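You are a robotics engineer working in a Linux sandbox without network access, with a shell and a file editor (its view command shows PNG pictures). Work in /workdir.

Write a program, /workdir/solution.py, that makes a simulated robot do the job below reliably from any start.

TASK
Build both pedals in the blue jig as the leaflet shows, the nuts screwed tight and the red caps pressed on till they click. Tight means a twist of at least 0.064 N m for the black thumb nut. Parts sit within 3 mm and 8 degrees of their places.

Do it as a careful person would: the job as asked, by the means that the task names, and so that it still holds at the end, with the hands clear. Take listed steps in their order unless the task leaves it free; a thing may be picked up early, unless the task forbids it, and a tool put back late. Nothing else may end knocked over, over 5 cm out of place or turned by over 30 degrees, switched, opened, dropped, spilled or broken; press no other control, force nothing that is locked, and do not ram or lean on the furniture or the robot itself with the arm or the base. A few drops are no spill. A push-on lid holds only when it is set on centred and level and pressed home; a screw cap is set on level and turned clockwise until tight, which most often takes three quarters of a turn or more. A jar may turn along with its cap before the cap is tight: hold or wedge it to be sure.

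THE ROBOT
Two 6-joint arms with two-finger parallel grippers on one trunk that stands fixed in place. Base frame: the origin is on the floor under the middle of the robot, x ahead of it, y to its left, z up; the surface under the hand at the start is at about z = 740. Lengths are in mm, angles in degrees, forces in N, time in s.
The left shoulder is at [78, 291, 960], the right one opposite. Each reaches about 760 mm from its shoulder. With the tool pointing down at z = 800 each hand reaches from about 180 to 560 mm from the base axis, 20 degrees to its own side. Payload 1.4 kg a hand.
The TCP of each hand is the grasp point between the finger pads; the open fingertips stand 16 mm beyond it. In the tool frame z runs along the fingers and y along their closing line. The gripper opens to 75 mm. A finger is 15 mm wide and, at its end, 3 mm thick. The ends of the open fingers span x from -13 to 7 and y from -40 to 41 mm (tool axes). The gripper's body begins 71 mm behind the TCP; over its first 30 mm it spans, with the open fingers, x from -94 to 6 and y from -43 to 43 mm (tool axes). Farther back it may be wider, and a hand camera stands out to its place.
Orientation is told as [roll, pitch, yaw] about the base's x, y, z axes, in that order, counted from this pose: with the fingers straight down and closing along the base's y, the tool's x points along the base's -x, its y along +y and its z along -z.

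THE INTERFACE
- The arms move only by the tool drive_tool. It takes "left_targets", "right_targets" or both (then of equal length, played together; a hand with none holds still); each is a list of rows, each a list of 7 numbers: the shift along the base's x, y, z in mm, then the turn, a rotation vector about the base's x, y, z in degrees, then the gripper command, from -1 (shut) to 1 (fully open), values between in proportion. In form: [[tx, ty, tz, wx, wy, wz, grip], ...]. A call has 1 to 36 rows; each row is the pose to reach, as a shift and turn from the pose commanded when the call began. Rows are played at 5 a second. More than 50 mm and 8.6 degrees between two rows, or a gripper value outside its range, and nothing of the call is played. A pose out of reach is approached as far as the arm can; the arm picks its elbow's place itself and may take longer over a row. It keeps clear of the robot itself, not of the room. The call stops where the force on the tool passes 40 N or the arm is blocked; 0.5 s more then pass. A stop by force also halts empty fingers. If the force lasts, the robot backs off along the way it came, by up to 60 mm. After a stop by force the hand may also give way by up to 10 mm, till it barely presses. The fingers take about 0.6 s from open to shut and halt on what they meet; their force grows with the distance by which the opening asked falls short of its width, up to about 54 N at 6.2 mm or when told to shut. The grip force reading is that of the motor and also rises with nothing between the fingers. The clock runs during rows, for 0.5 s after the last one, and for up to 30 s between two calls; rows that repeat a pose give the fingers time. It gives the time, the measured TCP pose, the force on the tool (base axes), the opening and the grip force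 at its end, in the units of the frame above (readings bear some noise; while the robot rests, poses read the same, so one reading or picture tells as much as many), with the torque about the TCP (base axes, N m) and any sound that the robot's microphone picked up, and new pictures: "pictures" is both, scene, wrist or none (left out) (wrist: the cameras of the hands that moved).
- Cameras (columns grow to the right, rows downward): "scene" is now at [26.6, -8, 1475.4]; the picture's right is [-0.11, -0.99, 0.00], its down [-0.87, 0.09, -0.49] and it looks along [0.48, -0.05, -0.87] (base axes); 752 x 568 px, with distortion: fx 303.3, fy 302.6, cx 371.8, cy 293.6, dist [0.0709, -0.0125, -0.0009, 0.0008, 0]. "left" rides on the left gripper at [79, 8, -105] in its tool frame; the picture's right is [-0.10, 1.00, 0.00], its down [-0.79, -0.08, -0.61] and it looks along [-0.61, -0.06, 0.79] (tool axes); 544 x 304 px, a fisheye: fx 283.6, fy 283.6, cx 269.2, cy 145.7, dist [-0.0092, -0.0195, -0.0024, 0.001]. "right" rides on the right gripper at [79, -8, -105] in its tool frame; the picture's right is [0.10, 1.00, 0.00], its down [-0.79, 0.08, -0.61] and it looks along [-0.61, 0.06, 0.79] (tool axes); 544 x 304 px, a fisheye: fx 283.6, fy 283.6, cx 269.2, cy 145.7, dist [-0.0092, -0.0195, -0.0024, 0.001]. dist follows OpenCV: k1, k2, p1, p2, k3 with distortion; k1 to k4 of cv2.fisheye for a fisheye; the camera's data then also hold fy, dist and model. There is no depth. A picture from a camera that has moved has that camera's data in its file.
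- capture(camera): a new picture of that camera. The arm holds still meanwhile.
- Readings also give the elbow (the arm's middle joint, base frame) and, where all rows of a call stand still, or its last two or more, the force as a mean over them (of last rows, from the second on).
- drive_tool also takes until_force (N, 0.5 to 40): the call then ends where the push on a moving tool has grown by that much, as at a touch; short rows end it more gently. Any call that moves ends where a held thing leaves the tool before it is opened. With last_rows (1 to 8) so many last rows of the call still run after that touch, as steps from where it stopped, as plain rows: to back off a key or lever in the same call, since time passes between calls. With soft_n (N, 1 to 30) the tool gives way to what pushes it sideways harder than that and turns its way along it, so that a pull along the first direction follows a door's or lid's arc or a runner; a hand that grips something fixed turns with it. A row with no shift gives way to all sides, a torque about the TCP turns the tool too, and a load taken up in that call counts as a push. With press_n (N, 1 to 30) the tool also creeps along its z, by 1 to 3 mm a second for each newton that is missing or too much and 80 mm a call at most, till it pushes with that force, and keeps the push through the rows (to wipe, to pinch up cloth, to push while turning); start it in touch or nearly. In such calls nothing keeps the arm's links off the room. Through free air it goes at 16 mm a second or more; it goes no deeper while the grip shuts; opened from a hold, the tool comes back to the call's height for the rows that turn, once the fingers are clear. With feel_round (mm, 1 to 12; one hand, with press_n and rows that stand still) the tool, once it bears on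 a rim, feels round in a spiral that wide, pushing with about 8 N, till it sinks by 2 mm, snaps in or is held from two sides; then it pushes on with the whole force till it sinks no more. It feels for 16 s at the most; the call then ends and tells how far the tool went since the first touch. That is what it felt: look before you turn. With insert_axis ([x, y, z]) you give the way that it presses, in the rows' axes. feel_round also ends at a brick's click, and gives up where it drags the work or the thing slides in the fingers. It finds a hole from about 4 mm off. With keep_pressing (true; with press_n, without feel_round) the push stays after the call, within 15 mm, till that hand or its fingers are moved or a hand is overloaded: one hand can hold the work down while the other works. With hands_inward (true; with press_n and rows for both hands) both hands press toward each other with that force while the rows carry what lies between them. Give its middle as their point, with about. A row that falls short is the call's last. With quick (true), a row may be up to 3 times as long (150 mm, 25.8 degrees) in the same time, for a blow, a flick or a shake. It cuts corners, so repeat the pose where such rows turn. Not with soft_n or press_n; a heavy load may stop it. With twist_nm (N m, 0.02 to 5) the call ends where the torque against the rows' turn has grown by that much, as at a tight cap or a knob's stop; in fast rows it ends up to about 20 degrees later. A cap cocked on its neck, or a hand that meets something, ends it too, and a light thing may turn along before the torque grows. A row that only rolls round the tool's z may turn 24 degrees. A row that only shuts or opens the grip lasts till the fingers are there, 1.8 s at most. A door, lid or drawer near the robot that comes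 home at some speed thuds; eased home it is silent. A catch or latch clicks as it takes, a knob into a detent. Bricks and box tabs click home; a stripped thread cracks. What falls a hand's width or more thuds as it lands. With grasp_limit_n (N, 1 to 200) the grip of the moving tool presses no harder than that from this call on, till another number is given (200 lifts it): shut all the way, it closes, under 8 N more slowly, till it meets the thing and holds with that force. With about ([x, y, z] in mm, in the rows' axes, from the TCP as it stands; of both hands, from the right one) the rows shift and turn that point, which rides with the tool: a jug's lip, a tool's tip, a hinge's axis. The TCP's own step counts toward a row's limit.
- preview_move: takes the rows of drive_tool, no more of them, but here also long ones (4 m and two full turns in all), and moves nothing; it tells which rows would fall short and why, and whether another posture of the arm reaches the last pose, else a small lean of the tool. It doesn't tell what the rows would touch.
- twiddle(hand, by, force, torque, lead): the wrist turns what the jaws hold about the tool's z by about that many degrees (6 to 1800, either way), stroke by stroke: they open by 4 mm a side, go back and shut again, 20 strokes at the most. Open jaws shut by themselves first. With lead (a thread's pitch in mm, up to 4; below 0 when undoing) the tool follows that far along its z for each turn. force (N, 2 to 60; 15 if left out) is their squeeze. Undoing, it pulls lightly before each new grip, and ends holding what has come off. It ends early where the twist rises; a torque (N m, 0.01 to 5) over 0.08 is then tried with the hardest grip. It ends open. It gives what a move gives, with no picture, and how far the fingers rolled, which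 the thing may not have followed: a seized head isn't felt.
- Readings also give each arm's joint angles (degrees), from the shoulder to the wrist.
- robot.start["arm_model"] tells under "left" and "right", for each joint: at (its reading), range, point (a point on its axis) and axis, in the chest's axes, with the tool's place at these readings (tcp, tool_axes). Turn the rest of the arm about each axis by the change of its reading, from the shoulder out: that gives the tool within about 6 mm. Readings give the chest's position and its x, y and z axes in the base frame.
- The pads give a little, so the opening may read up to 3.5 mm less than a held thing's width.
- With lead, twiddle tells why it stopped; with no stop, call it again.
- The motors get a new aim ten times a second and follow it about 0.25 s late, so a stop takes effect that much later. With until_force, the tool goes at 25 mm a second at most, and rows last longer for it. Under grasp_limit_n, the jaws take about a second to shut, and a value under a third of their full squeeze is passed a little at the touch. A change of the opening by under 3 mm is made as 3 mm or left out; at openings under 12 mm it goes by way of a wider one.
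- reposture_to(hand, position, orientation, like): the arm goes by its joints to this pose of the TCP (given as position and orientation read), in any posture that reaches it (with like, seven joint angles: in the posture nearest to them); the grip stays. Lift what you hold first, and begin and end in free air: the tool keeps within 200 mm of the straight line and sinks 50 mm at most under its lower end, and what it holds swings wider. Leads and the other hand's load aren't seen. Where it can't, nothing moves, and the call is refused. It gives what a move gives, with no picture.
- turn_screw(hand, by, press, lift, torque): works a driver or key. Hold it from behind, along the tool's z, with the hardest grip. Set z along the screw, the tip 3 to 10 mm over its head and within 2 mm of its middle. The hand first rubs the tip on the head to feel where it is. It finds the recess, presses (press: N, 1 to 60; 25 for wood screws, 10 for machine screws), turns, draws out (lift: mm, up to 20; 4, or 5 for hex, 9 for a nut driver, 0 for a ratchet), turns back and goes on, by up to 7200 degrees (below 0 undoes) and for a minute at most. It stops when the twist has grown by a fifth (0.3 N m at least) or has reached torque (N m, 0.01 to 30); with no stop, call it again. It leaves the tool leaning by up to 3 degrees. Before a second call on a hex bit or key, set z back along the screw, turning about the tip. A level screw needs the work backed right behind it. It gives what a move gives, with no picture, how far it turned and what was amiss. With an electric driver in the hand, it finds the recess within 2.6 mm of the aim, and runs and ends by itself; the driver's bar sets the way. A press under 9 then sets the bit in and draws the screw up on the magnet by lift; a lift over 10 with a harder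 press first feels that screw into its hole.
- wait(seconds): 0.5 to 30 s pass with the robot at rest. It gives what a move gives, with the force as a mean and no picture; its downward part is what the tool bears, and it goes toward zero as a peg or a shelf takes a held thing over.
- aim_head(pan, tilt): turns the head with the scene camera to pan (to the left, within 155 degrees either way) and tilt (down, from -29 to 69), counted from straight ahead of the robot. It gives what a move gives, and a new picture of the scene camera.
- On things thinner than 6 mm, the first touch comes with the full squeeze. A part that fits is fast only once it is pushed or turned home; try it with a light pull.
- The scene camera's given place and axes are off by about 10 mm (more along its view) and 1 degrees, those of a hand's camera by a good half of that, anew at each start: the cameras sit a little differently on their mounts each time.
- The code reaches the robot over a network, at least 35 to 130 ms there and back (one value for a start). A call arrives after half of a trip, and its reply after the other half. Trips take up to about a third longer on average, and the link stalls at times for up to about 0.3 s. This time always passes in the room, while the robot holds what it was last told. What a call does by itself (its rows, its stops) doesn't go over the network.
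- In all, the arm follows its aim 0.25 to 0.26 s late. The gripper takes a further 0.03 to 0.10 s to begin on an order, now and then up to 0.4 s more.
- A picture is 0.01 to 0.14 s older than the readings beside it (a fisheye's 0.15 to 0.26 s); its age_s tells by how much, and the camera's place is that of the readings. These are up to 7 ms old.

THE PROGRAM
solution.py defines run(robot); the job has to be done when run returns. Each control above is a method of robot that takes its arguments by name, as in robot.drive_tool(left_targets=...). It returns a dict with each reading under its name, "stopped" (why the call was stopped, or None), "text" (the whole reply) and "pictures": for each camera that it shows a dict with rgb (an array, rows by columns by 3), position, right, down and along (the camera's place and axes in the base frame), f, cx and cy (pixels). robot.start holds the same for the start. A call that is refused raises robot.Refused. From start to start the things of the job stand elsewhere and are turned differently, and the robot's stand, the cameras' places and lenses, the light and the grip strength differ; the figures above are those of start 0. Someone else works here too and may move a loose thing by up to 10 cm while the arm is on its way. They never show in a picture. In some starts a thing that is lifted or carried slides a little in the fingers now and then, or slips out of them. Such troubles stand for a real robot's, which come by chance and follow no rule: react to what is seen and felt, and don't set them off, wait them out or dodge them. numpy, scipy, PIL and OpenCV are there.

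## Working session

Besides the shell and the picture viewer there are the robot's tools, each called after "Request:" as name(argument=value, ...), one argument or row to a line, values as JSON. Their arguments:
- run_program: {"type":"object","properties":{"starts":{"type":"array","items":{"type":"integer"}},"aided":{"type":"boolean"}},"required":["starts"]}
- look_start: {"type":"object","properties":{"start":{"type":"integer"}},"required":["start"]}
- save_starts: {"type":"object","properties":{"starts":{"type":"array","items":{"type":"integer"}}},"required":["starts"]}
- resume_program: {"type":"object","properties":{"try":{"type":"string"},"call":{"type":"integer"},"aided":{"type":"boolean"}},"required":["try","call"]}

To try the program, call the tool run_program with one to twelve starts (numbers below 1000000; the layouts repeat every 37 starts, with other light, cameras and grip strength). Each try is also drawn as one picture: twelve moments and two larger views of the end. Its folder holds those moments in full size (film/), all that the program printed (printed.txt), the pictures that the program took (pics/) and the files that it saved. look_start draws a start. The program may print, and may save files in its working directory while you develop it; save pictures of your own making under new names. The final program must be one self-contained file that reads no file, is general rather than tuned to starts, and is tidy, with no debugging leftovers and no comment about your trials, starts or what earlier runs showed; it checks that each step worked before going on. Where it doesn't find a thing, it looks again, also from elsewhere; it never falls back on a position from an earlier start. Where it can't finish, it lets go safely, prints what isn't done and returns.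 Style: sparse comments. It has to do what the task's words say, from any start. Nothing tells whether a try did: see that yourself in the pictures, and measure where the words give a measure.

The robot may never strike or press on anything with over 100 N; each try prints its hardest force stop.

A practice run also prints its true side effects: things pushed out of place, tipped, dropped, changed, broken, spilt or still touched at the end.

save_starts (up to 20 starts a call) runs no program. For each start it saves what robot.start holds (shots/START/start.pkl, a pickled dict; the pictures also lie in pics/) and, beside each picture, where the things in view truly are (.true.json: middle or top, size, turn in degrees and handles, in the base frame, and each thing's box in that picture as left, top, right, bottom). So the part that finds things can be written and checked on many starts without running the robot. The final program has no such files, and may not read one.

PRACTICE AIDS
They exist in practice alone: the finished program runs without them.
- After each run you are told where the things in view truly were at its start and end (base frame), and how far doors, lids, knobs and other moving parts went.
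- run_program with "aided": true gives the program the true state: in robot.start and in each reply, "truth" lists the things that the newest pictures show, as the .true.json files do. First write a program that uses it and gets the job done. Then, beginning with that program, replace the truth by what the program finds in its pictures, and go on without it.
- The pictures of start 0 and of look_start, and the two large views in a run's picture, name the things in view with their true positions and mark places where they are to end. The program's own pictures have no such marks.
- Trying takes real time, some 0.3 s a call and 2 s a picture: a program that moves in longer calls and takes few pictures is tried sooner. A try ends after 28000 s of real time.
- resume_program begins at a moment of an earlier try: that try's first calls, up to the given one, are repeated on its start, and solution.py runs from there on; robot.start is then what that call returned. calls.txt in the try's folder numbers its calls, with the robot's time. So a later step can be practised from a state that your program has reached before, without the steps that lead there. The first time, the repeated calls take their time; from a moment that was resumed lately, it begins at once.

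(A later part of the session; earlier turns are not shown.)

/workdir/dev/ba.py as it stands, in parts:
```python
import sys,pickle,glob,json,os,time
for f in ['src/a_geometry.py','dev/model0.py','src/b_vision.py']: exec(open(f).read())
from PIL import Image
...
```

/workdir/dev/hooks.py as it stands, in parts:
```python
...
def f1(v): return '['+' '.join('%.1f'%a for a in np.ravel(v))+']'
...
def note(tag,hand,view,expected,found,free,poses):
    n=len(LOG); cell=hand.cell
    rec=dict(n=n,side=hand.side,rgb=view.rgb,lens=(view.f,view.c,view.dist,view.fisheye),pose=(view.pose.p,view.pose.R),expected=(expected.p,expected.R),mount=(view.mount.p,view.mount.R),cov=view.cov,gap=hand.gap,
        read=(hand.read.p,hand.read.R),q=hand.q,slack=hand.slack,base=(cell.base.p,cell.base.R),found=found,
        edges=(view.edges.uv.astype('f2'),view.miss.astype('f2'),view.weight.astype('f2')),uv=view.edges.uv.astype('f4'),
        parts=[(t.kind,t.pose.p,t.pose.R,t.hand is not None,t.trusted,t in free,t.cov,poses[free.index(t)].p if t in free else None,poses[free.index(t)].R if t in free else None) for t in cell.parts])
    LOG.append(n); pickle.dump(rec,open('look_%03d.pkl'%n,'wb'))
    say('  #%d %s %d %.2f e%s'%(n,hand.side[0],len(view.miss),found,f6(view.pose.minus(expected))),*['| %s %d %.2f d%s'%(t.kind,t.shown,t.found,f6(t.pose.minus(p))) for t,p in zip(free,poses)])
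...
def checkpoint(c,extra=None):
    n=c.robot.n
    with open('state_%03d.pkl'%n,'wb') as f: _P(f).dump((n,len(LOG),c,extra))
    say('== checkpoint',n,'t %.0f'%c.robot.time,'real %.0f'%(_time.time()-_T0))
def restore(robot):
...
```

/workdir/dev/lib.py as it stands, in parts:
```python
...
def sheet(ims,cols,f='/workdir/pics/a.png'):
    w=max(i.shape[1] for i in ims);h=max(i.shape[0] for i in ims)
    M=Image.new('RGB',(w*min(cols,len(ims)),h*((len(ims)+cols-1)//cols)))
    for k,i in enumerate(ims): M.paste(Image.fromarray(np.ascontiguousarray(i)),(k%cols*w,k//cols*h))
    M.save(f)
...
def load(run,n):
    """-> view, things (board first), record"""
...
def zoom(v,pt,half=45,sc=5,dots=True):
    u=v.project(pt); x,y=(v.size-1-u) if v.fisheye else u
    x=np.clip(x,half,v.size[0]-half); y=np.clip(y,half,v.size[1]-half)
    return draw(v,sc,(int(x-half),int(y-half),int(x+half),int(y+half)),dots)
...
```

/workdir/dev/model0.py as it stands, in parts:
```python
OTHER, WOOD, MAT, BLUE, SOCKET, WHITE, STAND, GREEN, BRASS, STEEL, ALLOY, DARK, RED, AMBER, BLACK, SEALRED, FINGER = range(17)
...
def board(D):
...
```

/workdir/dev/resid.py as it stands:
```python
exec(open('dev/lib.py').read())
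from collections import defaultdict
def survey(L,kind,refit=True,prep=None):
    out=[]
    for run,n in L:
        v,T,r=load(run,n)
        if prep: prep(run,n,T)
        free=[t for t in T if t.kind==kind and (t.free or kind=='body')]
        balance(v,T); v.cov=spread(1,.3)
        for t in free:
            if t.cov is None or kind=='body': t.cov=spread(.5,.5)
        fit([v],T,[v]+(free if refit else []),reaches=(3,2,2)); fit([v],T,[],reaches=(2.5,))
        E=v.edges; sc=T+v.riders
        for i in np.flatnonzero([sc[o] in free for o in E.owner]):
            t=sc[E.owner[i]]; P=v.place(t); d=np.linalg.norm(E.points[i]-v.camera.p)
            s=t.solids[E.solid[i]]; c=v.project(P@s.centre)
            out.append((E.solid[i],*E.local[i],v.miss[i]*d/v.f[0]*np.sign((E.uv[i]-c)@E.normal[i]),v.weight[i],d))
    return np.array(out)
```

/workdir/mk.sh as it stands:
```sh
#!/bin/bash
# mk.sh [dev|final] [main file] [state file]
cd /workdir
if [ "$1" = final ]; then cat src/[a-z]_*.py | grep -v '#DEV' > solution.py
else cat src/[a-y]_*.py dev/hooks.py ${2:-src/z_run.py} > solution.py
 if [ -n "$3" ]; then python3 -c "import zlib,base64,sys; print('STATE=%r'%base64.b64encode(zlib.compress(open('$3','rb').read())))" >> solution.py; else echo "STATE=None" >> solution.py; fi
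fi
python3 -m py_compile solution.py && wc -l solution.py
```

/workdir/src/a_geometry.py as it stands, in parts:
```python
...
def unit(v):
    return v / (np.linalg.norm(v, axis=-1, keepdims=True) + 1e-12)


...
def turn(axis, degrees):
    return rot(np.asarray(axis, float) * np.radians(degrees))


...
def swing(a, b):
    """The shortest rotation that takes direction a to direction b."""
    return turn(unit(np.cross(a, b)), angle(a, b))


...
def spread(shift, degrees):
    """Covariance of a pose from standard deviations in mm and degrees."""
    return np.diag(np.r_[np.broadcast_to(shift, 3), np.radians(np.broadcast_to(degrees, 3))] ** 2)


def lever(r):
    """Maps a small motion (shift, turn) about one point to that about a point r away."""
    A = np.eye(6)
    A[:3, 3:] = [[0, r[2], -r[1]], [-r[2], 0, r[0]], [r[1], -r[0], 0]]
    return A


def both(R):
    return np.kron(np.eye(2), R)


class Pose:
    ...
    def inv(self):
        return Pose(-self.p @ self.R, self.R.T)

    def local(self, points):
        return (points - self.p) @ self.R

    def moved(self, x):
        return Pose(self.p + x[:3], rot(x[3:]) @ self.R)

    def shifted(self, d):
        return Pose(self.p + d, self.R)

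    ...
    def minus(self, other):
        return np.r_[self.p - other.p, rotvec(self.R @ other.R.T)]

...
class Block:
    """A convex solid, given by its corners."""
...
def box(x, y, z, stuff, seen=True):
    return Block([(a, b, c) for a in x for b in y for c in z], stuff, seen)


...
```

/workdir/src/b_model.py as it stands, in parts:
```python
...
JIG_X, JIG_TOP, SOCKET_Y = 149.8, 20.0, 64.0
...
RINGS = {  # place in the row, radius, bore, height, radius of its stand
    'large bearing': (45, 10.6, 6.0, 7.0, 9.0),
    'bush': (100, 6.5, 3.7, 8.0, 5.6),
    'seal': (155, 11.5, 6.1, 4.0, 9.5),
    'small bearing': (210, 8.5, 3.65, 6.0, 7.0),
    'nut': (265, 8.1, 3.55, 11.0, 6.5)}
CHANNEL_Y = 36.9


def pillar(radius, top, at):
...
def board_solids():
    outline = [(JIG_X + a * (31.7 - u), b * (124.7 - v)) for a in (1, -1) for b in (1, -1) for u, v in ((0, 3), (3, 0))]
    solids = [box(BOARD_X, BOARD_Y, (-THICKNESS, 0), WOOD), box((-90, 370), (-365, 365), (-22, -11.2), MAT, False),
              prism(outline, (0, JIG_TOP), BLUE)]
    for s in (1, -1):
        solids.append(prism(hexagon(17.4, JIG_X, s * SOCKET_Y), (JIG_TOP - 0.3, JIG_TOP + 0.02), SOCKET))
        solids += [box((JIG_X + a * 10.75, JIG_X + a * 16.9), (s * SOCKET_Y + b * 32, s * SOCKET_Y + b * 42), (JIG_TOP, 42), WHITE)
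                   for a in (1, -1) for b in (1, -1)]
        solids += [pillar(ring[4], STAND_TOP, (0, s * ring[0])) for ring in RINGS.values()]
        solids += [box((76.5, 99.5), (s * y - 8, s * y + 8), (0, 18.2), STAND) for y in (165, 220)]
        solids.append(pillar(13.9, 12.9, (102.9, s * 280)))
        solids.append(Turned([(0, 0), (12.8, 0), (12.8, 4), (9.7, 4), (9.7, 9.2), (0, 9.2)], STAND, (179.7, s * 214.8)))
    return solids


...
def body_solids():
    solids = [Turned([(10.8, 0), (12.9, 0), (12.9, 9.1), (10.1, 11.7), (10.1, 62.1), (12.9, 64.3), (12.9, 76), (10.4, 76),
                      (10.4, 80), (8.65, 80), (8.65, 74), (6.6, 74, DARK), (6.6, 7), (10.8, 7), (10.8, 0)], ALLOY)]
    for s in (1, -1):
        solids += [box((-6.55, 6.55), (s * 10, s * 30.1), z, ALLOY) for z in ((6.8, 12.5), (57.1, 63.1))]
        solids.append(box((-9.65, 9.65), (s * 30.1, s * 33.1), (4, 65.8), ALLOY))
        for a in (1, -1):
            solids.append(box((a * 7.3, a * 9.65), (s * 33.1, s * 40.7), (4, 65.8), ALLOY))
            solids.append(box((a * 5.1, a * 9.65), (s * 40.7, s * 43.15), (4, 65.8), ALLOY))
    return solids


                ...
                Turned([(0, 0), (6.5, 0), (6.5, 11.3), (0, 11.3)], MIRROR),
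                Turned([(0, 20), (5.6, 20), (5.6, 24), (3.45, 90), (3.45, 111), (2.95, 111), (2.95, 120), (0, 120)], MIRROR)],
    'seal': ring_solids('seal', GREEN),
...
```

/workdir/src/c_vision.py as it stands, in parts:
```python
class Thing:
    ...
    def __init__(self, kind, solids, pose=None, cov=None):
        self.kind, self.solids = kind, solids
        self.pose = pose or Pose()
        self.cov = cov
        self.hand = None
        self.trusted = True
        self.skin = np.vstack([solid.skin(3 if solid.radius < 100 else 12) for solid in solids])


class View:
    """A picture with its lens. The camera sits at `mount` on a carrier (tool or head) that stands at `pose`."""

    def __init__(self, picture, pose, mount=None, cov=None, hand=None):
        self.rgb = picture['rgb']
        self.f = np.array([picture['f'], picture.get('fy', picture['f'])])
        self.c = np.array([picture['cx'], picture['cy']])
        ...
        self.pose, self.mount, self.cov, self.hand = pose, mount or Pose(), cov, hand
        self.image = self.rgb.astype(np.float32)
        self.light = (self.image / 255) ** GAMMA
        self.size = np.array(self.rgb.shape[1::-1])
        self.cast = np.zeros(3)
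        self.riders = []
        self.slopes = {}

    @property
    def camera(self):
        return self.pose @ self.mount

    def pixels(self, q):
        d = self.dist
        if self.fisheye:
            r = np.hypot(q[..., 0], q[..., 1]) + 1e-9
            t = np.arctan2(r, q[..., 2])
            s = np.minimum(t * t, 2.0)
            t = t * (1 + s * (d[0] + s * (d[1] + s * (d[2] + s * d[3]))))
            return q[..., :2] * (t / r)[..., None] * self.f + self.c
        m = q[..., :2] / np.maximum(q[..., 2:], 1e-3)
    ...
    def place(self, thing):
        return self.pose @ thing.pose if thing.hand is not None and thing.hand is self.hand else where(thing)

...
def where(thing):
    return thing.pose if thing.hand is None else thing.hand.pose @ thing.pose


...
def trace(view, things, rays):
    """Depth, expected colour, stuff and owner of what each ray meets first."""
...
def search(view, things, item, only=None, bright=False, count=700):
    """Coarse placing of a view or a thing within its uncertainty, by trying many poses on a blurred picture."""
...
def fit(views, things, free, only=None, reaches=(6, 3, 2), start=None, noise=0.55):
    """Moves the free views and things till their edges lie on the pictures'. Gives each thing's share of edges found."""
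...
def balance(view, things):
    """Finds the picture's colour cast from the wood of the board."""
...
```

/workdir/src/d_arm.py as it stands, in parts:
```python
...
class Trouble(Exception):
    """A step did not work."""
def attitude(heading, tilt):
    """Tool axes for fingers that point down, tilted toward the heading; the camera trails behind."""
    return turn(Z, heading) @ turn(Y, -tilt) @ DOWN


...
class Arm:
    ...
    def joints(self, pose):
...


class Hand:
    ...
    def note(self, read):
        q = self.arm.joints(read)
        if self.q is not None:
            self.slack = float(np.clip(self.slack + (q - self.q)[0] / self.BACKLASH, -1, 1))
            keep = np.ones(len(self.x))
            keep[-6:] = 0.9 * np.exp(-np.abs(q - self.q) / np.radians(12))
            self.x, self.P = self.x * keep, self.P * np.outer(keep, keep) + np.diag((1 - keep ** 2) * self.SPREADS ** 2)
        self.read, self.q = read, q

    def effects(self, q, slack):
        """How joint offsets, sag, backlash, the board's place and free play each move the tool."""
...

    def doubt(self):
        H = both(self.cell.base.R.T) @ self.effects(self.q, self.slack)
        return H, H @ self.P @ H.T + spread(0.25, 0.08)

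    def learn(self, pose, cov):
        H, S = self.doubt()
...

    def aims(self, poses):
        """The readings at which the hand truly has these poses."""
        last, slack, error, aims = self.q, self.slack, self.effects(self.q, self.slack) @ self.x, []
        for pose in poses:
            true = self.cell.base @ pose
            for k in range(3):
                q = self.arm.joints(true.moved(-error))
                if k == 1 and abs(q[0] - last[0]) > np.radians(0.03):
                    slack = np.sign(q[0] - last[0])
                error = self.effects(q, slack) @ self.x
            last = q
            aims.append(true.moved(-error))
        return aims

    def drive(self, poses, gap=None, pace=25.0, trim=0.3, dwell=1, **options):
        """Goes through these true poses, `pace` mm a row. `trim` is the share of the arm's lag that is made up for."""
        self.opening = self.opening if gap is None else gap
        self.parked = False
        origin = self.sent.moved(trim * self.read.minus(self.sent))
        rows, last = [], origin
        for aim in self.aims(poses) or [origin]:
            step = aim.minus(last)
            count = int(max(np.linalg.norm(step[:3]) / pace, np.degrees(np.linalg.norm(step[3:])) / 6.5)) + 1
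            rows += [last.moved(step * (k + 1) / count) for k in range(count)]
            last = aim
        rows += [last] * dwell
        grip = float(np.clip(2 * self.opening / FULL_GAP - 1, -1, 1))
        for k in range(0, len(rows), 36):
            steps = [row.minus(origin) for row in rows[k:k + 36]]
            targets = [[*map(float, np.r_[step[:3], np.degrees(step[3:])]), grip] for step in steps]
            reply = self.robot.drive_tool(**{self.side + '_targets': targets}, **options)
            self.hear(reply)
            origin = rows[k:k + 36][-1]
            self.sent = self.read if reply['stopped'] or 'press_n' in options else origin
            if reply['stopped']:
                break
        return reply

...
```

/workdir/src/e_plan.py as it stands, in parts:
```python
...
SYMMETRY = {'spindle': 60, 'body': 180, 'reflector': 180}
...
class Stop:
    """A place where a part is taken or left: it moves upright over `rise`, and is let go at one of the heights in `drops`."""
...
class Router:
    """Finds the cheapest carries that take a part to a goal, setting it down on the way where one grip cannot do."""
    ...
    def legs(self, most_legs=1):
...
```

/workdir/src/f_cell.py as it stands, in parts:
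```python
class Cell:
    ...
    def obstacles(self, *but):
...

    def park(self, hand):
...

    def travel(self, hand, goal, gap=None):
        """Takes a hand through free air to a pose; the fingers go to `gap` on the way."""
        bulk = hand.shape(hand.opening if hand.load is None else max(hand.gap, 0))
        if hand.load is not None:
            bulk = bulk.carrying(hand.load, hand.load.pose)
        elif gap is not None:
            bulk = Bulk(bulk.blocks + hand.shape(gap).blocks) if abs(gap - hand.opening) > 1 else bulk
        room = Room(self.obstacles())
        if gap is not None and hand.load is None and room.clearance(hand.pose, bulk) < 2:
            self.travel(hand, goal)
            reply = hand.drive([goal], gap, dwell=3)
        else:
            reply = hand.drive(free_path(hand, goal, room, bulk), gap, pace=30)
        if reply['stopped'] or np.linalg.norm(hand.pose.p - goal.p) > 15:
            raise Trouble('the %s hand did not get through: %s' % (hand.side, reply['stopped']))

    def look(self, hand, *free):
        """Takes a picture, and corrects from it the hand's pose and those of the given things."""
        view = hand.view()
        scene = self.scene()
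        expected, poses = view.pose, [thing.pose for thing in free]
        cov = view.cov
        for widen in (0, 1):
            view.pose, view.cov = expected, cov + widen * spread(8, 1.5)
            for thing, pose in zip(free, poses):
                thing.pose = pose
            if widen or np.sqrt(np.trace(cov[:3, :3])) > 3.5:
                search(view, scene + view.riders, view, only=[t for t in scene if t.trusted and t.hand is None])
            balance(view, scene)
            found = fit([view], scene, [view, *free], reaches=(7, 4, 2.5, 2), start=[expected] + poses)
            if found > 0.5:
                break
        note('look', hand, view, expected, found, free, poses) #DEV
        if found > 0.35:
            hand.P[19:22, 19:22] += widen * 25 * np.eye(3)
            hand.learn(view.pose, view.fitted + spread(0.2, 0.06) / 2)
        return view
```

View /workdir/pics/a.png

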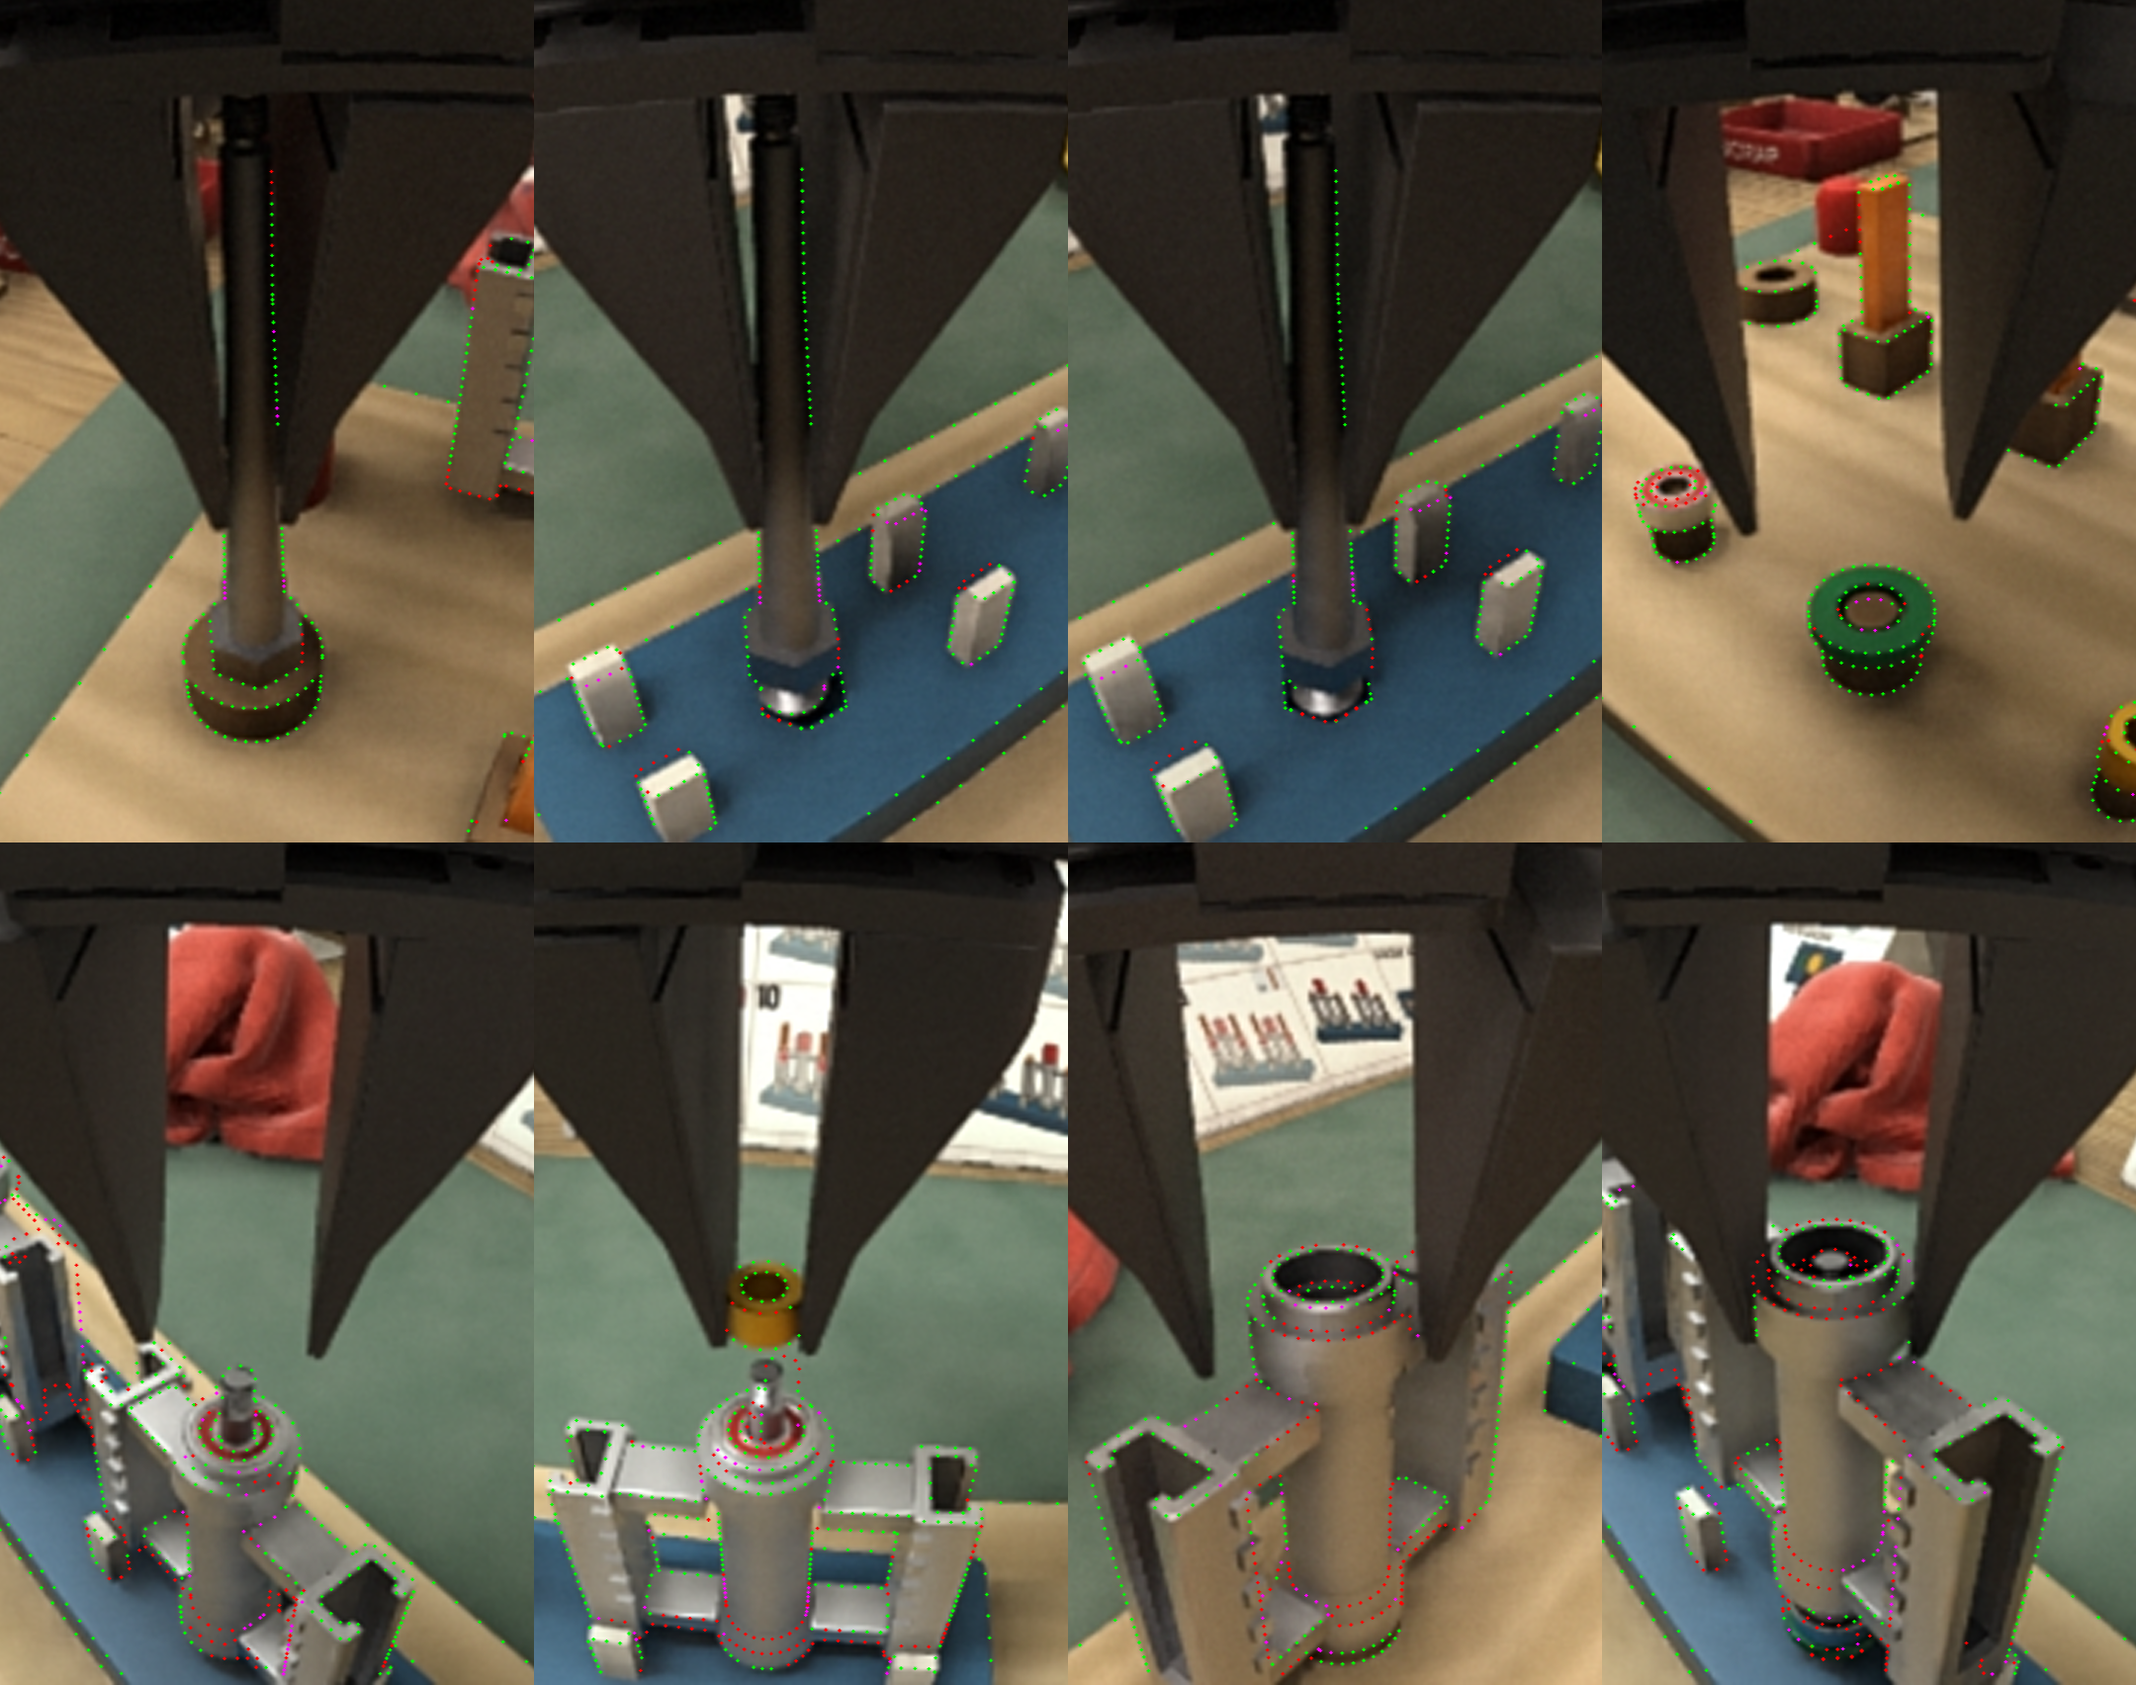

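```bash
cd /workdir; python3 - <<'E'
s=open('src/b_model.py').read()
s=s.replace('''        solids += [box((JIG_X + a * 10.75, JIG_X + a * 16.9), (s * SOCKET_Y + b * 32, s * SOCKET_Y + b * 42), (JIG_TOP, 42), WHITE)
                   for a in (1, -1) for b in (1, -1)]''','''        solids += [Block([(JIG_X + a * x, s * SOCKET_Y + b * y, z) for x, z in POST for y in (32, 42)], WHITE)
                   for a in (1, -1) for b in (1, -1)]''')
s=s.replace("CHANNEL_Y = 36.9\n","CHANNEL_Y = 36.9\nPOST = [(10.75, JIG_TOP), (16.9, JIG_TOP), (16.9, 42), (13.3, 42), (10.75, 37)]\n")
s=s.replace("(10.4, 80), (8.65, 80), (8.65, 74), (6.6, 74, DARK)","(10.4, 80), (8.65, 80, DARK), (8.65, 74, DARK), (6.6, 74, DARK)")
s=s.replace('''(4, 65.8), ALLOY))
    return solids''','''(4, 65.8), ALLOY))
    return solids + [box((-7.3, 7.3), (s * 33.1, s * 40.7), (6, 65.7), DARK, False) for s in (1, -1)]''')
open('src/b_model.py','w').write(s)
E
cat > t1.py <<'E'
exec(open('dev/resid.py').read())
a=survey([(9,n) for n in (0,1,11,12,13,24,25)if n!=25]+[(10,n) for n in range(25,55)]+[(8,n) for n in (9,10,25,26,27,40)],'spindle')
a=a[(a[:,5]>.4)&(a[:,0]==2)]
for z in range(20,121,5):
    m=(a[:,3]>=z)&(a[:,3]<z+5)&(a[:,3]<119.9)&(a[:,6]<200)
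    if m.sum()>5: print(z,m.sum(),'r %.2f'%np.hypot(a[m,1],a[m,2]).mean(),'miss %.2f'%np.median(a[m,4]))
m=a[:,3]>119.9; print(m.sum(),np.median(a[m,4]))
ims=[]
for run,n in ((8,40),(9,5),(10,99),(10,119)):
    v,T,r=load(run,n); balance(v,T); free=[t for t in T if t.free]; p0=[t.pose for t in free]; f=fit([v],T,[v]+free,reaches=(3,2,2))
    P=[t for t in T if t.kind=='spindle' and t.free][0]; 
    for d in (0,1): ims+= [zoom(v,v.place(P)@(0,0,105 if run==10 else 15),40,6,d)]
sheet(ims,4)
E
OMP_NUM_THREADS=1 python3 t1.py
```

```text
25 30 r 5.44 miss 0.43
30 68 r 5.31 miss 0.33
35 72 r 5.16 miss -0.19
40 64 r 5.00 miss -0.26
45 69 r 4.85 miss -0.21
50 109 r 4.67 miss -0.19
55 96 r 4.49 miss -0.15
60 93 r 4.34 miss -0.10
65 112 r 4.19 miss -0.04
70 108 r 4.03 miss 0.01
75 162 r 3.86 miss 0.05
80 128 r 3.68 miss 0.09
85 114 r 3.53 miss 0.14
90 147 r 3.45 miss 0.10
95 101 r 3.45 miss 0.03
100 90 r 3.45 miss -0.01
105 91 r 3.45 miss 0.05
110 41 r 2.97 miss 0.10
115 30 r 2.95 miss 0.08
32 -0.010885681279072638
```

View /workdir/pics/a.png

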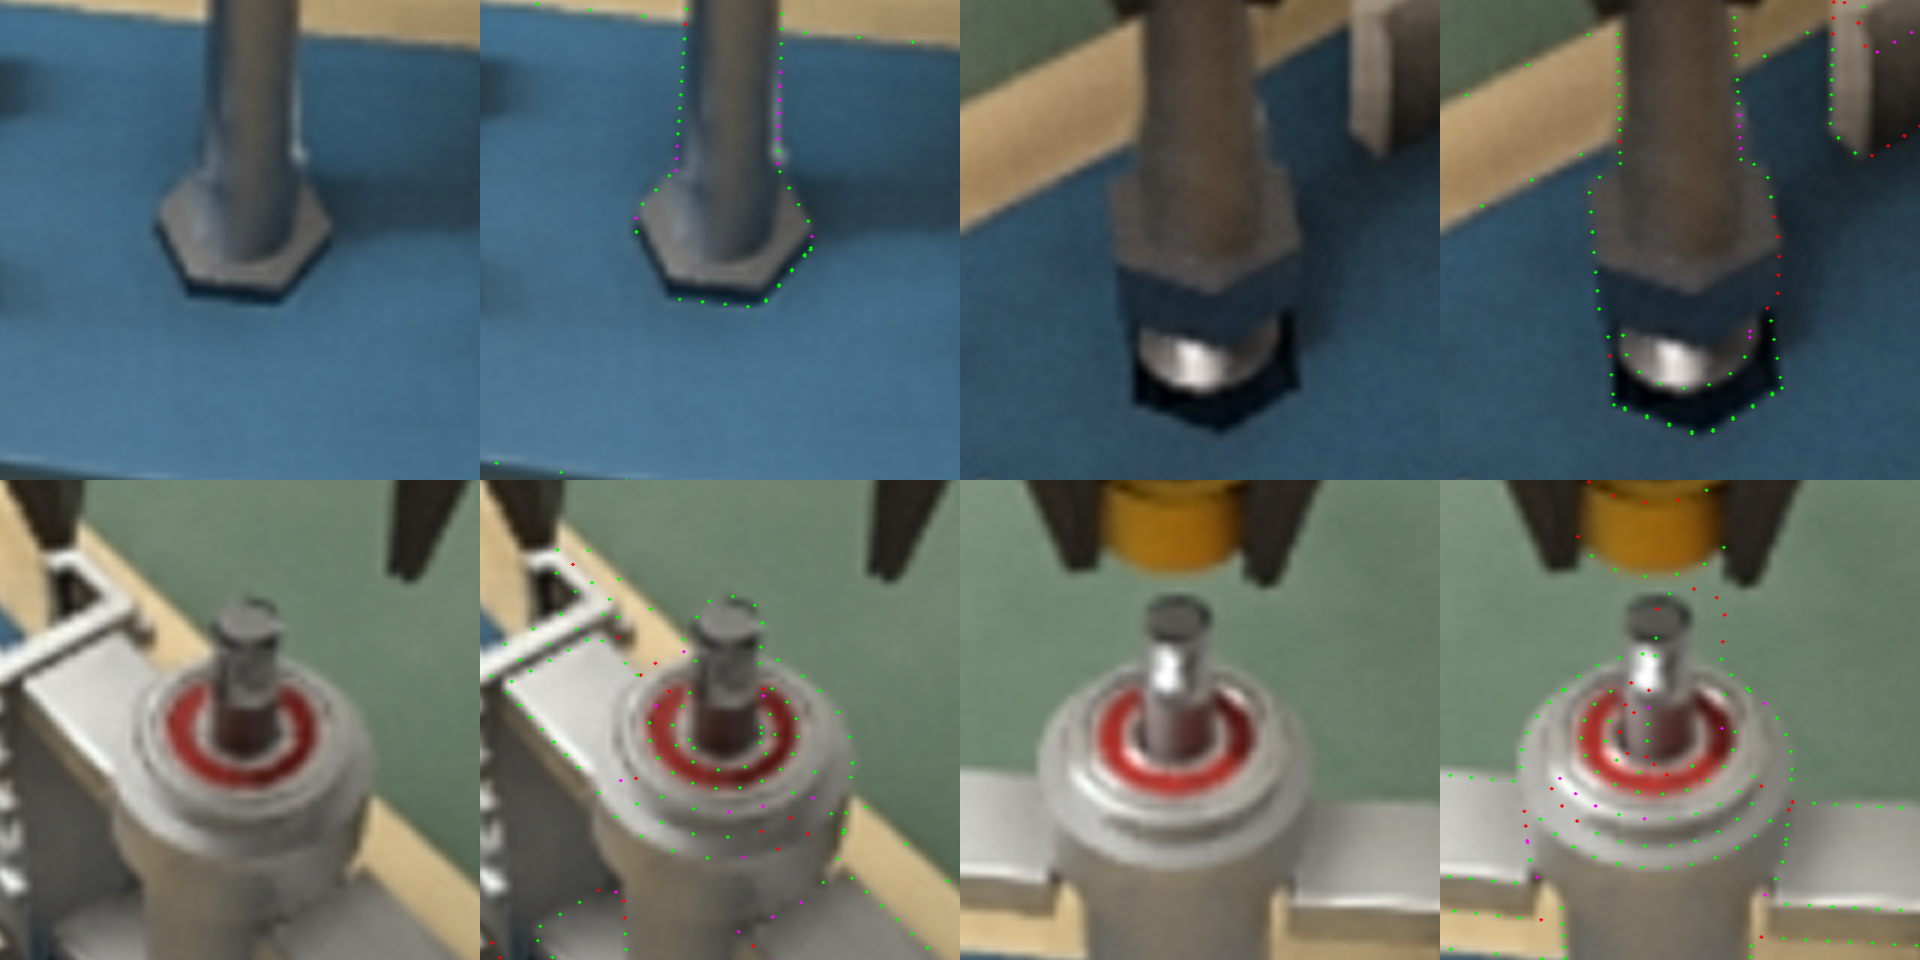

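```bash
cd /workdir; mkdir -p bak; tar czf bak/$(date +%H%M).tgz src dev; python3 - <<'E'
import re
def sub(f,a,b):
    s=open(f).read(); assert a in s,(f,a); open(f,'w').write(s.replace(a,b))
sub('src/b_model.py',"(5.6, 20), (5.6, 24), (3.45, 90), (3.45, 111), (2.95, 111), (2.95, 120), (0, 120)","(5.85, 20), (5.85, 32), (5, 34), (3.5, 94), (3.5, 111), (3, 111), (3, 120), (0, 120)")
sub('src/c_vision.py',"        self.cov = cov\n        self.hand = None\n","        self.rest, self.cov = self.pose, cov\n        self.hand = None\n")
sub('src/c_vision.py',"""for solid in solids])


class View""","""for solid in solids])

    def put(self, pose, cov, hand=None):
        \"\"\"Pictures may then move the thing from this pose as far as `cov` allows.\"\"\"
        self.pose = self.rest = pose
        self.cov, self.hand = cov, hand


class View""")
sub('src/a_geometry.py',"""def both(R):""","""def hinged(r, shift, degrees):
    \"\"\"Covariance of a pose that turns about a point r away from its origin.\"\"\"
    return lever(-r) @ spread(shift, degrees) @ lever(-r).T


def both(R):""")
s=open('src/d_arm.py').read()
a=s.index('    def aims('); b=s.index('        rows, last = [], origin')
s=s[:a]+'''    def aims(self, poses, loose):
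        """The readings at which the hand truly has these poses; if loose, the base motor stands in the middle of its play."""
        slack, error, aims = self.slack, self.effects(self.q, self.slack) @ self.x, []
        link = self.q[0] - slack * self.x[18]
        for pose in poses:
            true = self.cell.base @ pose
            for k in range(3):
                q = self.arm.joints(true.moved(-error))
                if k == 1:
                    change = q[0] - slack * self.x[18] - link
                    link += change
                    slack = 0.0 if loose else np.sign(change) if abs(change) > np.radians(0.03) else 0.6 * slack
                error = self.effects(q, slack) @ self.x
            aims.append(true.moved(-error))
        return aims

    def drive(self, poses, gap=None, pace=25.0, trim=0.0, dwell=1, loose=False, **options):
        """Goes through these true poses, `pace` mm a row. `trim` is the share of the arm's lag that is made up for."""
        self.opening = self.opening if gap is None else gap
        self.parked = False
        origin = self.sent.moved(trim * self.read.minus(self.sent))
'''+s[b:]
s=s.replace("self.aims(poses) or","self.aims(poses, loose) or").replace("(q - self.q)[0] / self.BACKLASH","(q - self.q)[0] / max(self.x[18], self.BACKLASH / 3)")
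s=s.replace('''    def doubt(self):''','''    @property
    def lag(self):
        return (self.read.p - self.sent.p) @ self.cell.base.R

    def doubt(self):''')
open('src/d_arm.py','w').write(s)
s=open('src/f_cell.py').read()
a=s.index('    def look(')
s=s[:a]+'''    def look(self, hand, *free, learn=True):
        """Takes a picture, and corrects from it the hand's pose and those of the given things."""
        view, scene = hand.view(), self.scene()
        items = [view, *free]
        expected, poses, cov = view.pose, [item.pose for item in items], view.cov
        start, results = [expected] + [thing.rest for thing in free], []
        for widen in (0, 1):
            view.cov = cov + widen * spread(8, 1.5) + (not learn) * spread(1, 0.3)
            for item, pose in zip(items, poses):
                item.pose = pose
            if np.sqrt(np.trace(view.cov[:3, :3])) > 3.5:
                search(view, scene + view.riders, view, only=[t for t in scene if t.trusted and t.hand is None])
            balance(view, scene)
            fit([view], scene, items, reaches=(6, 3, 2), start=start)
            results.append((self.board.found - 0.1 * widen, [item.pose for item in items]))
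            if self.board.found > 0.65:
                break
        if len(results) > 1 and results[0][0] > results[1][0]:
            view.cov, widen = cov, 0
            for item, pose in zip(items, results[0][1]):
                item.pose = pose
            fit([view], scene, items, reaches=(2,), start=start)
        note('look', hand, view, expected, self.board.found, free, poses[1:]) #DEV
        view.good = self.board.found > 0.5 and self.board.shown > 25
        if view.good and learn:
            hand.P[19:22, 19:22] += widen * 25 * np.eye(3)
            hand.learn(view.pose, view.fitted + spread(0.2, 0.06) / 2)
        return view
'''
s=s.replace('''        if reply['stopped'] or np.linalg.norm(hand.pose.p - goal.p) > 15:''','''        if not reply['stopped'] and 4.5 < np.linalg.norm(hand.lag) < 15:
            reply = hand.drive([goal], trim=0.7)
        if reply['stopped'] or np.linalg.norm(hand.pose.p - goal.p) > 15:''')
open('src/f_cell.py','w').write(s)
E
cat > src/g_work.py <<'E'


SQUEEZE = {'seal': 14, 'cap': 22}
GRIP_FORCE = 30
HOPS = [(0, 0), (0, 0), (0.7, 0), (-0.7, 0), (0, 0.6), (0, -0.6), (1.4, 0), (-1.4, 0), (0.7, 0.6), (-0.7, -0.6), (2.2, 0), (-2.2, 0)]
TOES = np.array([(6.3, 0, 15.1), (-5.7, 0, 15.1)])


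def ground_axes(hand):
    """Level directions away from the shoulder and across."""
    away = unit((hand.pose.p - hand.cell.base.local(hand.arm.points[0])) * (1, 1, 0))
    return np.array([away, np.cross(Z, away)])


def line_up(cell, hand, goal, free, tolerance, tries=4):
    """Looks and corrects till the tool stands at goal(). Only the way across is trimmed finely: the arm does not hold the other."""
    for k in range(tries):
        cell.look(hand, *free)
        miss = hand.pose.minus(goal())
        away, across = ground_axes(hand) @ miss[:3]
        say('    miss %.1f %.1f %.1f' % (away, across, miss[2]), f1(np.degrees(miss[3:])), st(hand)) #DEV
        if abs(across) < tolerance and abs(away) < tolerance + 1.2 and np.degrees(np.linalg.norm(miss[3:5])) < 1.5 or k == tries - 1:
            break
        hand.drive([goal()], pace=1.2 if np.linalg.norm(miss[:3]) < 5 else 4, trim=0.25)


def blocked(hand):
    return hand.lag[2] > 2.2 and hand.force[2] > 3


def pick(cell, thing, leg):
    hand, grip = leg.hand, leg.grip
    held = thing.pose.inv() @ leg.source @ grip.pose
    cell.travel(hand, (thing.pose @ held).shifted(Z * 30), grip.opening)
    cell.look(hand, thing)
    hand.drive([(thing.pose @ held).shifted(Z * z) for z in (22, 0)], pace=7, dwell=2)
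    line_up(cell, hand, lambda: thing.pose @ held, [thing], 1.0, 3)
    expected = hand.pose.inv() @ thing.pose
    r = hand.drive([hand.pose], 0, dwell=6, loose=True, grasp_limit_n=SQUEEZE.get(thing.kind, GRIP_FORCE))
    say('  shut', st(hand, r)) #DEV
    cell.look(hand, thing)
    pose = hand.pose.inv() @ thing.pose @ (thing.rest.inv() @ thing.rest) @ held @ grip.pose.inv()
    thing.put(pose, hinged(pose.R @ grip.point, (0.5, 0.3, 0.5), (1, 2, 1.5)), hand)
    hand.load = thing
    hand.drive([hand.pose.shifted(Z * (leg.rise + 4))], pace=7, loose=True)
    cell.look(hand, thing)
    thing.rest = thing.pose


def tool_for(thing, target, like):
    """The tool's pose that brings the held thing to the target; a round thing keeps the hand as near to `like` as it can."""
    if thing.kind in SYMMETRY:
        return target @ thing.pose.inv()
    R = swing(like.R @ thing.pose.axis, target.axis) @ like.R
    return Pose(target.p - R @ thing.pose.p, R)


def lower(cell, thing, leg, seat, marks, guides=()):
    """Lowers the held thing onto seat(), past marks (height, tolerance); where it lands on an edge it is lifted and aimed anew."""
    hand, offset = leg.hand, np.zeros(3)
    like = leg.target @ leg.grip.pose

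    def tool(height):
        return tool_for(thing, seat().shifted(seat().axis * height + offset), like)

    cell.travel(hand, tool(marks[0][0] + 10))
    hand.drive([tool(marks[0][0])], pace=4)
    hops, k, height, tolerance = iter(HOPS[1:]), 1, *marks[0]
    while k < len(marks):
        if tolerance:
            line_up(cell, hand, lambda: tool(height), [thing, *guides], tolerance)
        far = height - marks[k][0] > 15
        hand.drive([tool(marks[k][0])], pace=8 if far else 2, dwell=1 if far else 2, loose=True)
        reached = (where(thing).p - seat().p)[2]
        say('  to %.0f at %.1f' % (marks[k][0], reached), f1(ground_axes(hand) @ (hand.pose.p - tool(reached).p)), st(hand)) #DEV
        if not blocked(hand):
            offset, (height, tolerance), k = 0 * offset, marks[k], k + 1
            continue
        hop = next(hops, None)
        height, tolerance = reached + 5, 0.35
        hand.drive([hand.pose.shifted(Z * 9)], pace=5, dwell=0, loose=True)
        if hop is None:
            raise Trouble('the %s does not go on' % thing.kind)
        offset = np.array(hop) @ ground_axes(hand)
        hand.drive([tool(height)], pace=1.5)


def let_go(cell, thing, leg, pose, cov, rise):
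    hand = leg.hand
    r = hand.drive([], leg.grip.opening, dwell=4)
    say('  open', st(hand, r)) #DEV
    thing.put(pose, cov)
    hand.load = None
    hand.drive([hand.pose.shifted(Z * rise)], pace=10, loose=True)


def toe_pose(point, R):
    """The tool's pose that puts the lowest corner of the fingertips at a point."""
    return Pose(point - R @ TOES[(TOES @ R[2]).argmin()], R)
E
python3 - <<'E'
def sub(f,a,b):
    s=open(f).read(); assert a in s,(f,a); open(f,'w').write(s.replace(a,b))
sub('/workdir/src/g_work.py',"@ (thing.rest.inv() @ thing.rest) ","")
sub('/workdir/src/g_work.py',"    expected = hand.pose.inv() @ thing.pose\n","")
sub('/workdir/src/g_work.py',"leg.rise + 4","16 if thing.kind in RINGS else 24")
E
cat >> dev/hooks.py <<'E'
def hd(R): return round(np.degrees(np.arctan2(-R[0,1],R[1,1]))),round(np.degrees(np.arctan2(-R[2,0],-R[2,2])))
def st(hand,r=None): return 'gap %.1f F%s lag%s %s'%(hand.gap,f1(hand.force),f1(hand.lag),(r['stopped'] or '') if r else '')+(' '.join(l for l in r['text'].split('\n') if 'sound' in l or 'hear' in l) if r else '')
def say(*a):
    with open('log.txt','a') as f: print(*a,file=f)
E
cat > dev/x2.py <<'E'


def fetch(c,kind,s,z,rise,drops,y=0):
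    th=max([p for p in c.parts if p.kind==kind and not getattr(p,'done',0)],key=lambda p:p.pose.p[1]*s)
    leg,=Router(c,th,c.obstacles(th),Stop(th.pose,15),[Stop(Pose((JIG_X,s*64+y,z)),rise,drops)]).legs()
    say(kind,s,leg.hand.side,hd((leg.source@leg.grip.pose).R),hd((leg.target@leg.grip.pose).R),leg.drop,f1(leg.grip.point),f1(leg.grip.pose.local(leg.grip.point)))
    for o in c.hands:
        if o is not leg.hand: c.park(o)
    pick(c,th,leg); th.done=1
    return th,leg
def fitted(c,kind,s): return [p for p in c.parts if p.kind==kind and getattr(p,'done',0) and p.hand is None and p.pose.p[1]*s>0][0]
def seat_of(c,s,leg):
    b=fitted(c,'body',s)
    return lambda:Pose(b.pose@(0,(leg.target.p[1]-64*s),leg.target.p[2]-28),swing(Z,b.pose.axis)@leg.target.R)
E
cat dev/x2.py > dev/x3.py; cat >> dev/x3.py <<'E'
def run(robot):
    c,S=restore(robot); L,R=c.hands
    for p in c.parts:
        p.rest=p.pose
        if getattr(p,'done',0):
            z={'body':28,'spindle':4,'seal':24,'large bearing':28,'small bearing':102}[p.kind]
            p.put(Pose((JIG_X,64*np.sign(p.pose.p[1]),z),turn(Z,60*round(p.pose.yaw/60)*(p.kind=='spindle'))),hinged(Z*(10-z),(.25,.25,.1),(.35,.35,1)))
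    L.x[19:22]=R.x[19:22]*0; L.P+=np.diag(L.SPREADS**2)*.1
    sb=fitted(c,'small bearing',1); sb.put(sb.pose.shifted(Z*6),spread((.3,.3,3),1))
    c.park(R); A=attitude(-30,18); top=np.array((JIG_X,64,114.))
    c.travel(L,toe_pose(top+Z*20,A),9); c.look(L,sb); say(f1(sb.pose.p))
    L.drive([toe_pose(top+Z*13,A)],pace=4); line_up(c,L,lambda:toe_pose(top+Z*13,A),[sb],.6)
    for z in (2,-2,-5,-8):
        r=L.drive([toe_pose(top+Z*z,A)],pace=2,dwell=2,loose=True); say('press',z,st(L,r))
    L.drive([toe_pose(top+Z*15,A)],pace=6,loose=True); sb.put(Pose((JIG_X,64,102)),spread((.3,.3,3),1)); c.look(L,sb); say(f1(sb.pose.p),sb.found)
    if sb.found<.5 or sb.pose.p[2]>103.5: return
    for s in(1,-1):
        th,leg=fetch(c,'bush',s,108,18,np.arange(0,14,1.))
        seat=seat_of(c,s,leg); lower(c,th,leg,seat,[(20,.35),(10,0),(leg.drop,0)][:3 if leg.drop<8 else 2],[fitted(c,'body',s)])
        let_go(c,th,leg,seat(),spread((.3,.3,2),1),22); c.look(leg.hand,th); say('lies',f1(th.pose.p),th.found)
    checkpoint(c)
    th,leg=fetch(c,'nut',-1,116,12,(0,))
    seat=seat_of(c,-1,leg); lower(c,th,leg,seat,[(12,.35),(9,0)],[fitted(c,'body',-1)])
    checkpoint(c,(th,leg))
    for z in (8,6,4,2):
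        r=leg.hand.drive([tool_for(th,seat().shifted(Z*z),leg.hand.pose)],pace=1,dwell=2,loose=True); v=c.look(leg.hand,th,learn=False); say(z,f1((v.pose@th.pose).p),st(leg.hand,r))
E
./mk.sh dev dev/x3.py runs/010_start0/state_242.pkl
```

```text
1361 solution.py
```

Request:
resume_program(
  try="010_start0",
  call=242,
  aided=true,
)

```text
start 0: the program ran to its end; ended at 388 s after 15 calls; force stops 0; side effects: none; picture: runs/013_start0/film.png
truly, at the start (base frame, mm): pedal spindle middle [435.0, 255.0, 814.0], turned -90.0 degrees; green shaft seal middle [332.0, 130.0, 764.0], turned -90.0 degrees; large pedal bearing middle [332.0, 20.0, 765.0], turned -90.0 degrees; pedal body middle [512.0, 190.0, 796.0], turned -90.0 degrees; small pedal bearing middle [332.0, 185.0, 765.0], turned -90.0 degrees; brass bush middle [332.0, 75.0, 766.0], turned -90.0 degrees; amber reflector middle [420.0, 140.0, 782.0], turned -90.0 degrees; amber reflector middle [420.0, 195.0, 782.0], turned -90.0 degrees; pedal spindle middle [435.0, -305.0, 814.0], turned -90.0 degrees; green shaft seal middle [332.0, -180.0, 764.0], turned -90.0 degrees; large pedal bearing middle [332.0, -70.0, 765.0], turned -90.0 degrees; pedal body middle [380.0, -207.0, 792.0], turned -99.0 degrees; small pedal bearing middle [332.0, -235.0, 765.0], turned -90.0 degrees; brass bush middle [332.0, -125.0, 766.0], turned -90.0 degrees; amber reflector middle [420.0, -190.0, 782.0], turned -90.0 degrees; amber reflector middle [420.0, -245.0, 782.0], turned -90.0 degrees
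truly, at the end (base frame, mm): pedal spindle middle [482.0, 39.0, 816.0], turned -150.0 degrees; green shaft seal middle [482.0, 39.0, 778.0], turned 176.0 degrees; pedal body middle [482.0, 39.0, 820.0], turned -90.0 degrees; small pedal bearing middle [482.0, 39.0, 863.0], turned -103.0 degrees; brass bush middle [332.0, 75.0, 766.0], turned -90.0 degrees; amber reflector middle [420.0, 140.0, 782.0], turned -90.0 degrees; amber reflector middle [420.0, 195.0, 782.0], turned -90.0 degrees; pedal spindle middle [482.0, -89.0, 816.0], turned -90.0 degrees; green shaft seal middle [482.0, -89.0, 778.0], turned -40.0 degrees; pedal body middle [482.0, -89.0, 820.0], turned -90.0 degrees; small pedal bearing middle [482.0, -89.0, 857.0], turned -64.0 degrees; brass bush middle [332.0, -125.0, 766.0], turned -90.0 degrees; amber reflector middle [420.0, -190.0, 782.0], turned -90.0 degrees; amber reflector middle [420.0, -245.0, 782.0], turned -90.0 degrees; black thumb nut middle [332.0, 240.0, 767.0], turned -90.0 degrees; red dust cap middle [497.0, 275.0, 766.0], turned -19.0 degrees
```

```bash
cd /workdir; cat runs/013_start0/log.txt | cut -c1-160; cat > t1.py <<'E'
exec(open('dev/lib.py').read())
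ims=[]
for n in (100,101,102,103):
  try:
    v,T,r=load(13,n); balance(v,T); fit([v],T,[],reaches=(2,))
    ims+= [zoom(v,np.array((JIG_X,64,110)),40,6,0)]
  except FileNotFoundError: pass
sheet(ims,4)
E
OMP_NUM_THREADS=1 python3 t1.py
```

```text
  #100 l 839 0.92 e[6.1 0.7 1.5][-0.4 -0.3 -0.2] | small bearing 46 0.08 d[-0.0 -0.0 -1.2][0.0 -0.0 -0.0]
[149.8 64.0 106.8]
  #101 l 951 0.90 e[0.6 2.0 -0.2][0.1 0.0 0.1] | small bearing 44 0.13 d[-0.0 -0.0 -1.5][-0.1 0.0 0.0]
    miss -2.1 1.4 -1.1 [0.1 0.6 -0.1] gap 7.9 F[3.8 -1.2 -0.1] lag[-1.6 0.7 -1.0] 
  #102 l 951 0.90 e[-0.0 0.8 0.1][-0.0 0.0 0.1] | small bearing 46 0.13 d[-0.0 -0.0 0.6][0.0 -0.0 0.0]
    miss -1.6 0.9 -0.4 [0.1 0.3 -0.2] gap 7.9 F[2.0 -1.2 -0.2] lag[-0.9 1.1 -0.5] 
  #103 l 934 0.91 e[-0.1 0.1 0.4][-0.0 0.0 0.0] | small bearing 55 0.19 d[-0.1 -0.2 1.7][0.0 -0.1 -0.0]
    miss 0.1 -0.1 1.2 [-0.0 0.1 -0.2] gap 7.9 F[-2.7 3.1 -1.3] lag[0.1 -0.1 0.9] 
press 2 gap 7.9 F[3.4 -0.3 9.4] lag[2.7 -1.7 6.2] 
press -2 gap 7.9 F[2.0 -0.7 11.6] lag[3.9 -2.1 9.4] 
press -5 gap 7.9 F[1.4 0.1 15.9] lag[4.2 -2.8 11.8] 
press -8 gap 7.9 F[0.0 0.1 19.9] lag[5.2 -2.7 14.2] 
  #104 l 926 0.91 e[0.2 1.0 -0.1][0.1 0.1 0.1] | small bearing 50 0.57 d[-0.1 0.0 4.7][-0.4 -0.6 -0.0]
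[149.7 64.0 106.7] 0.5679235820403736
```

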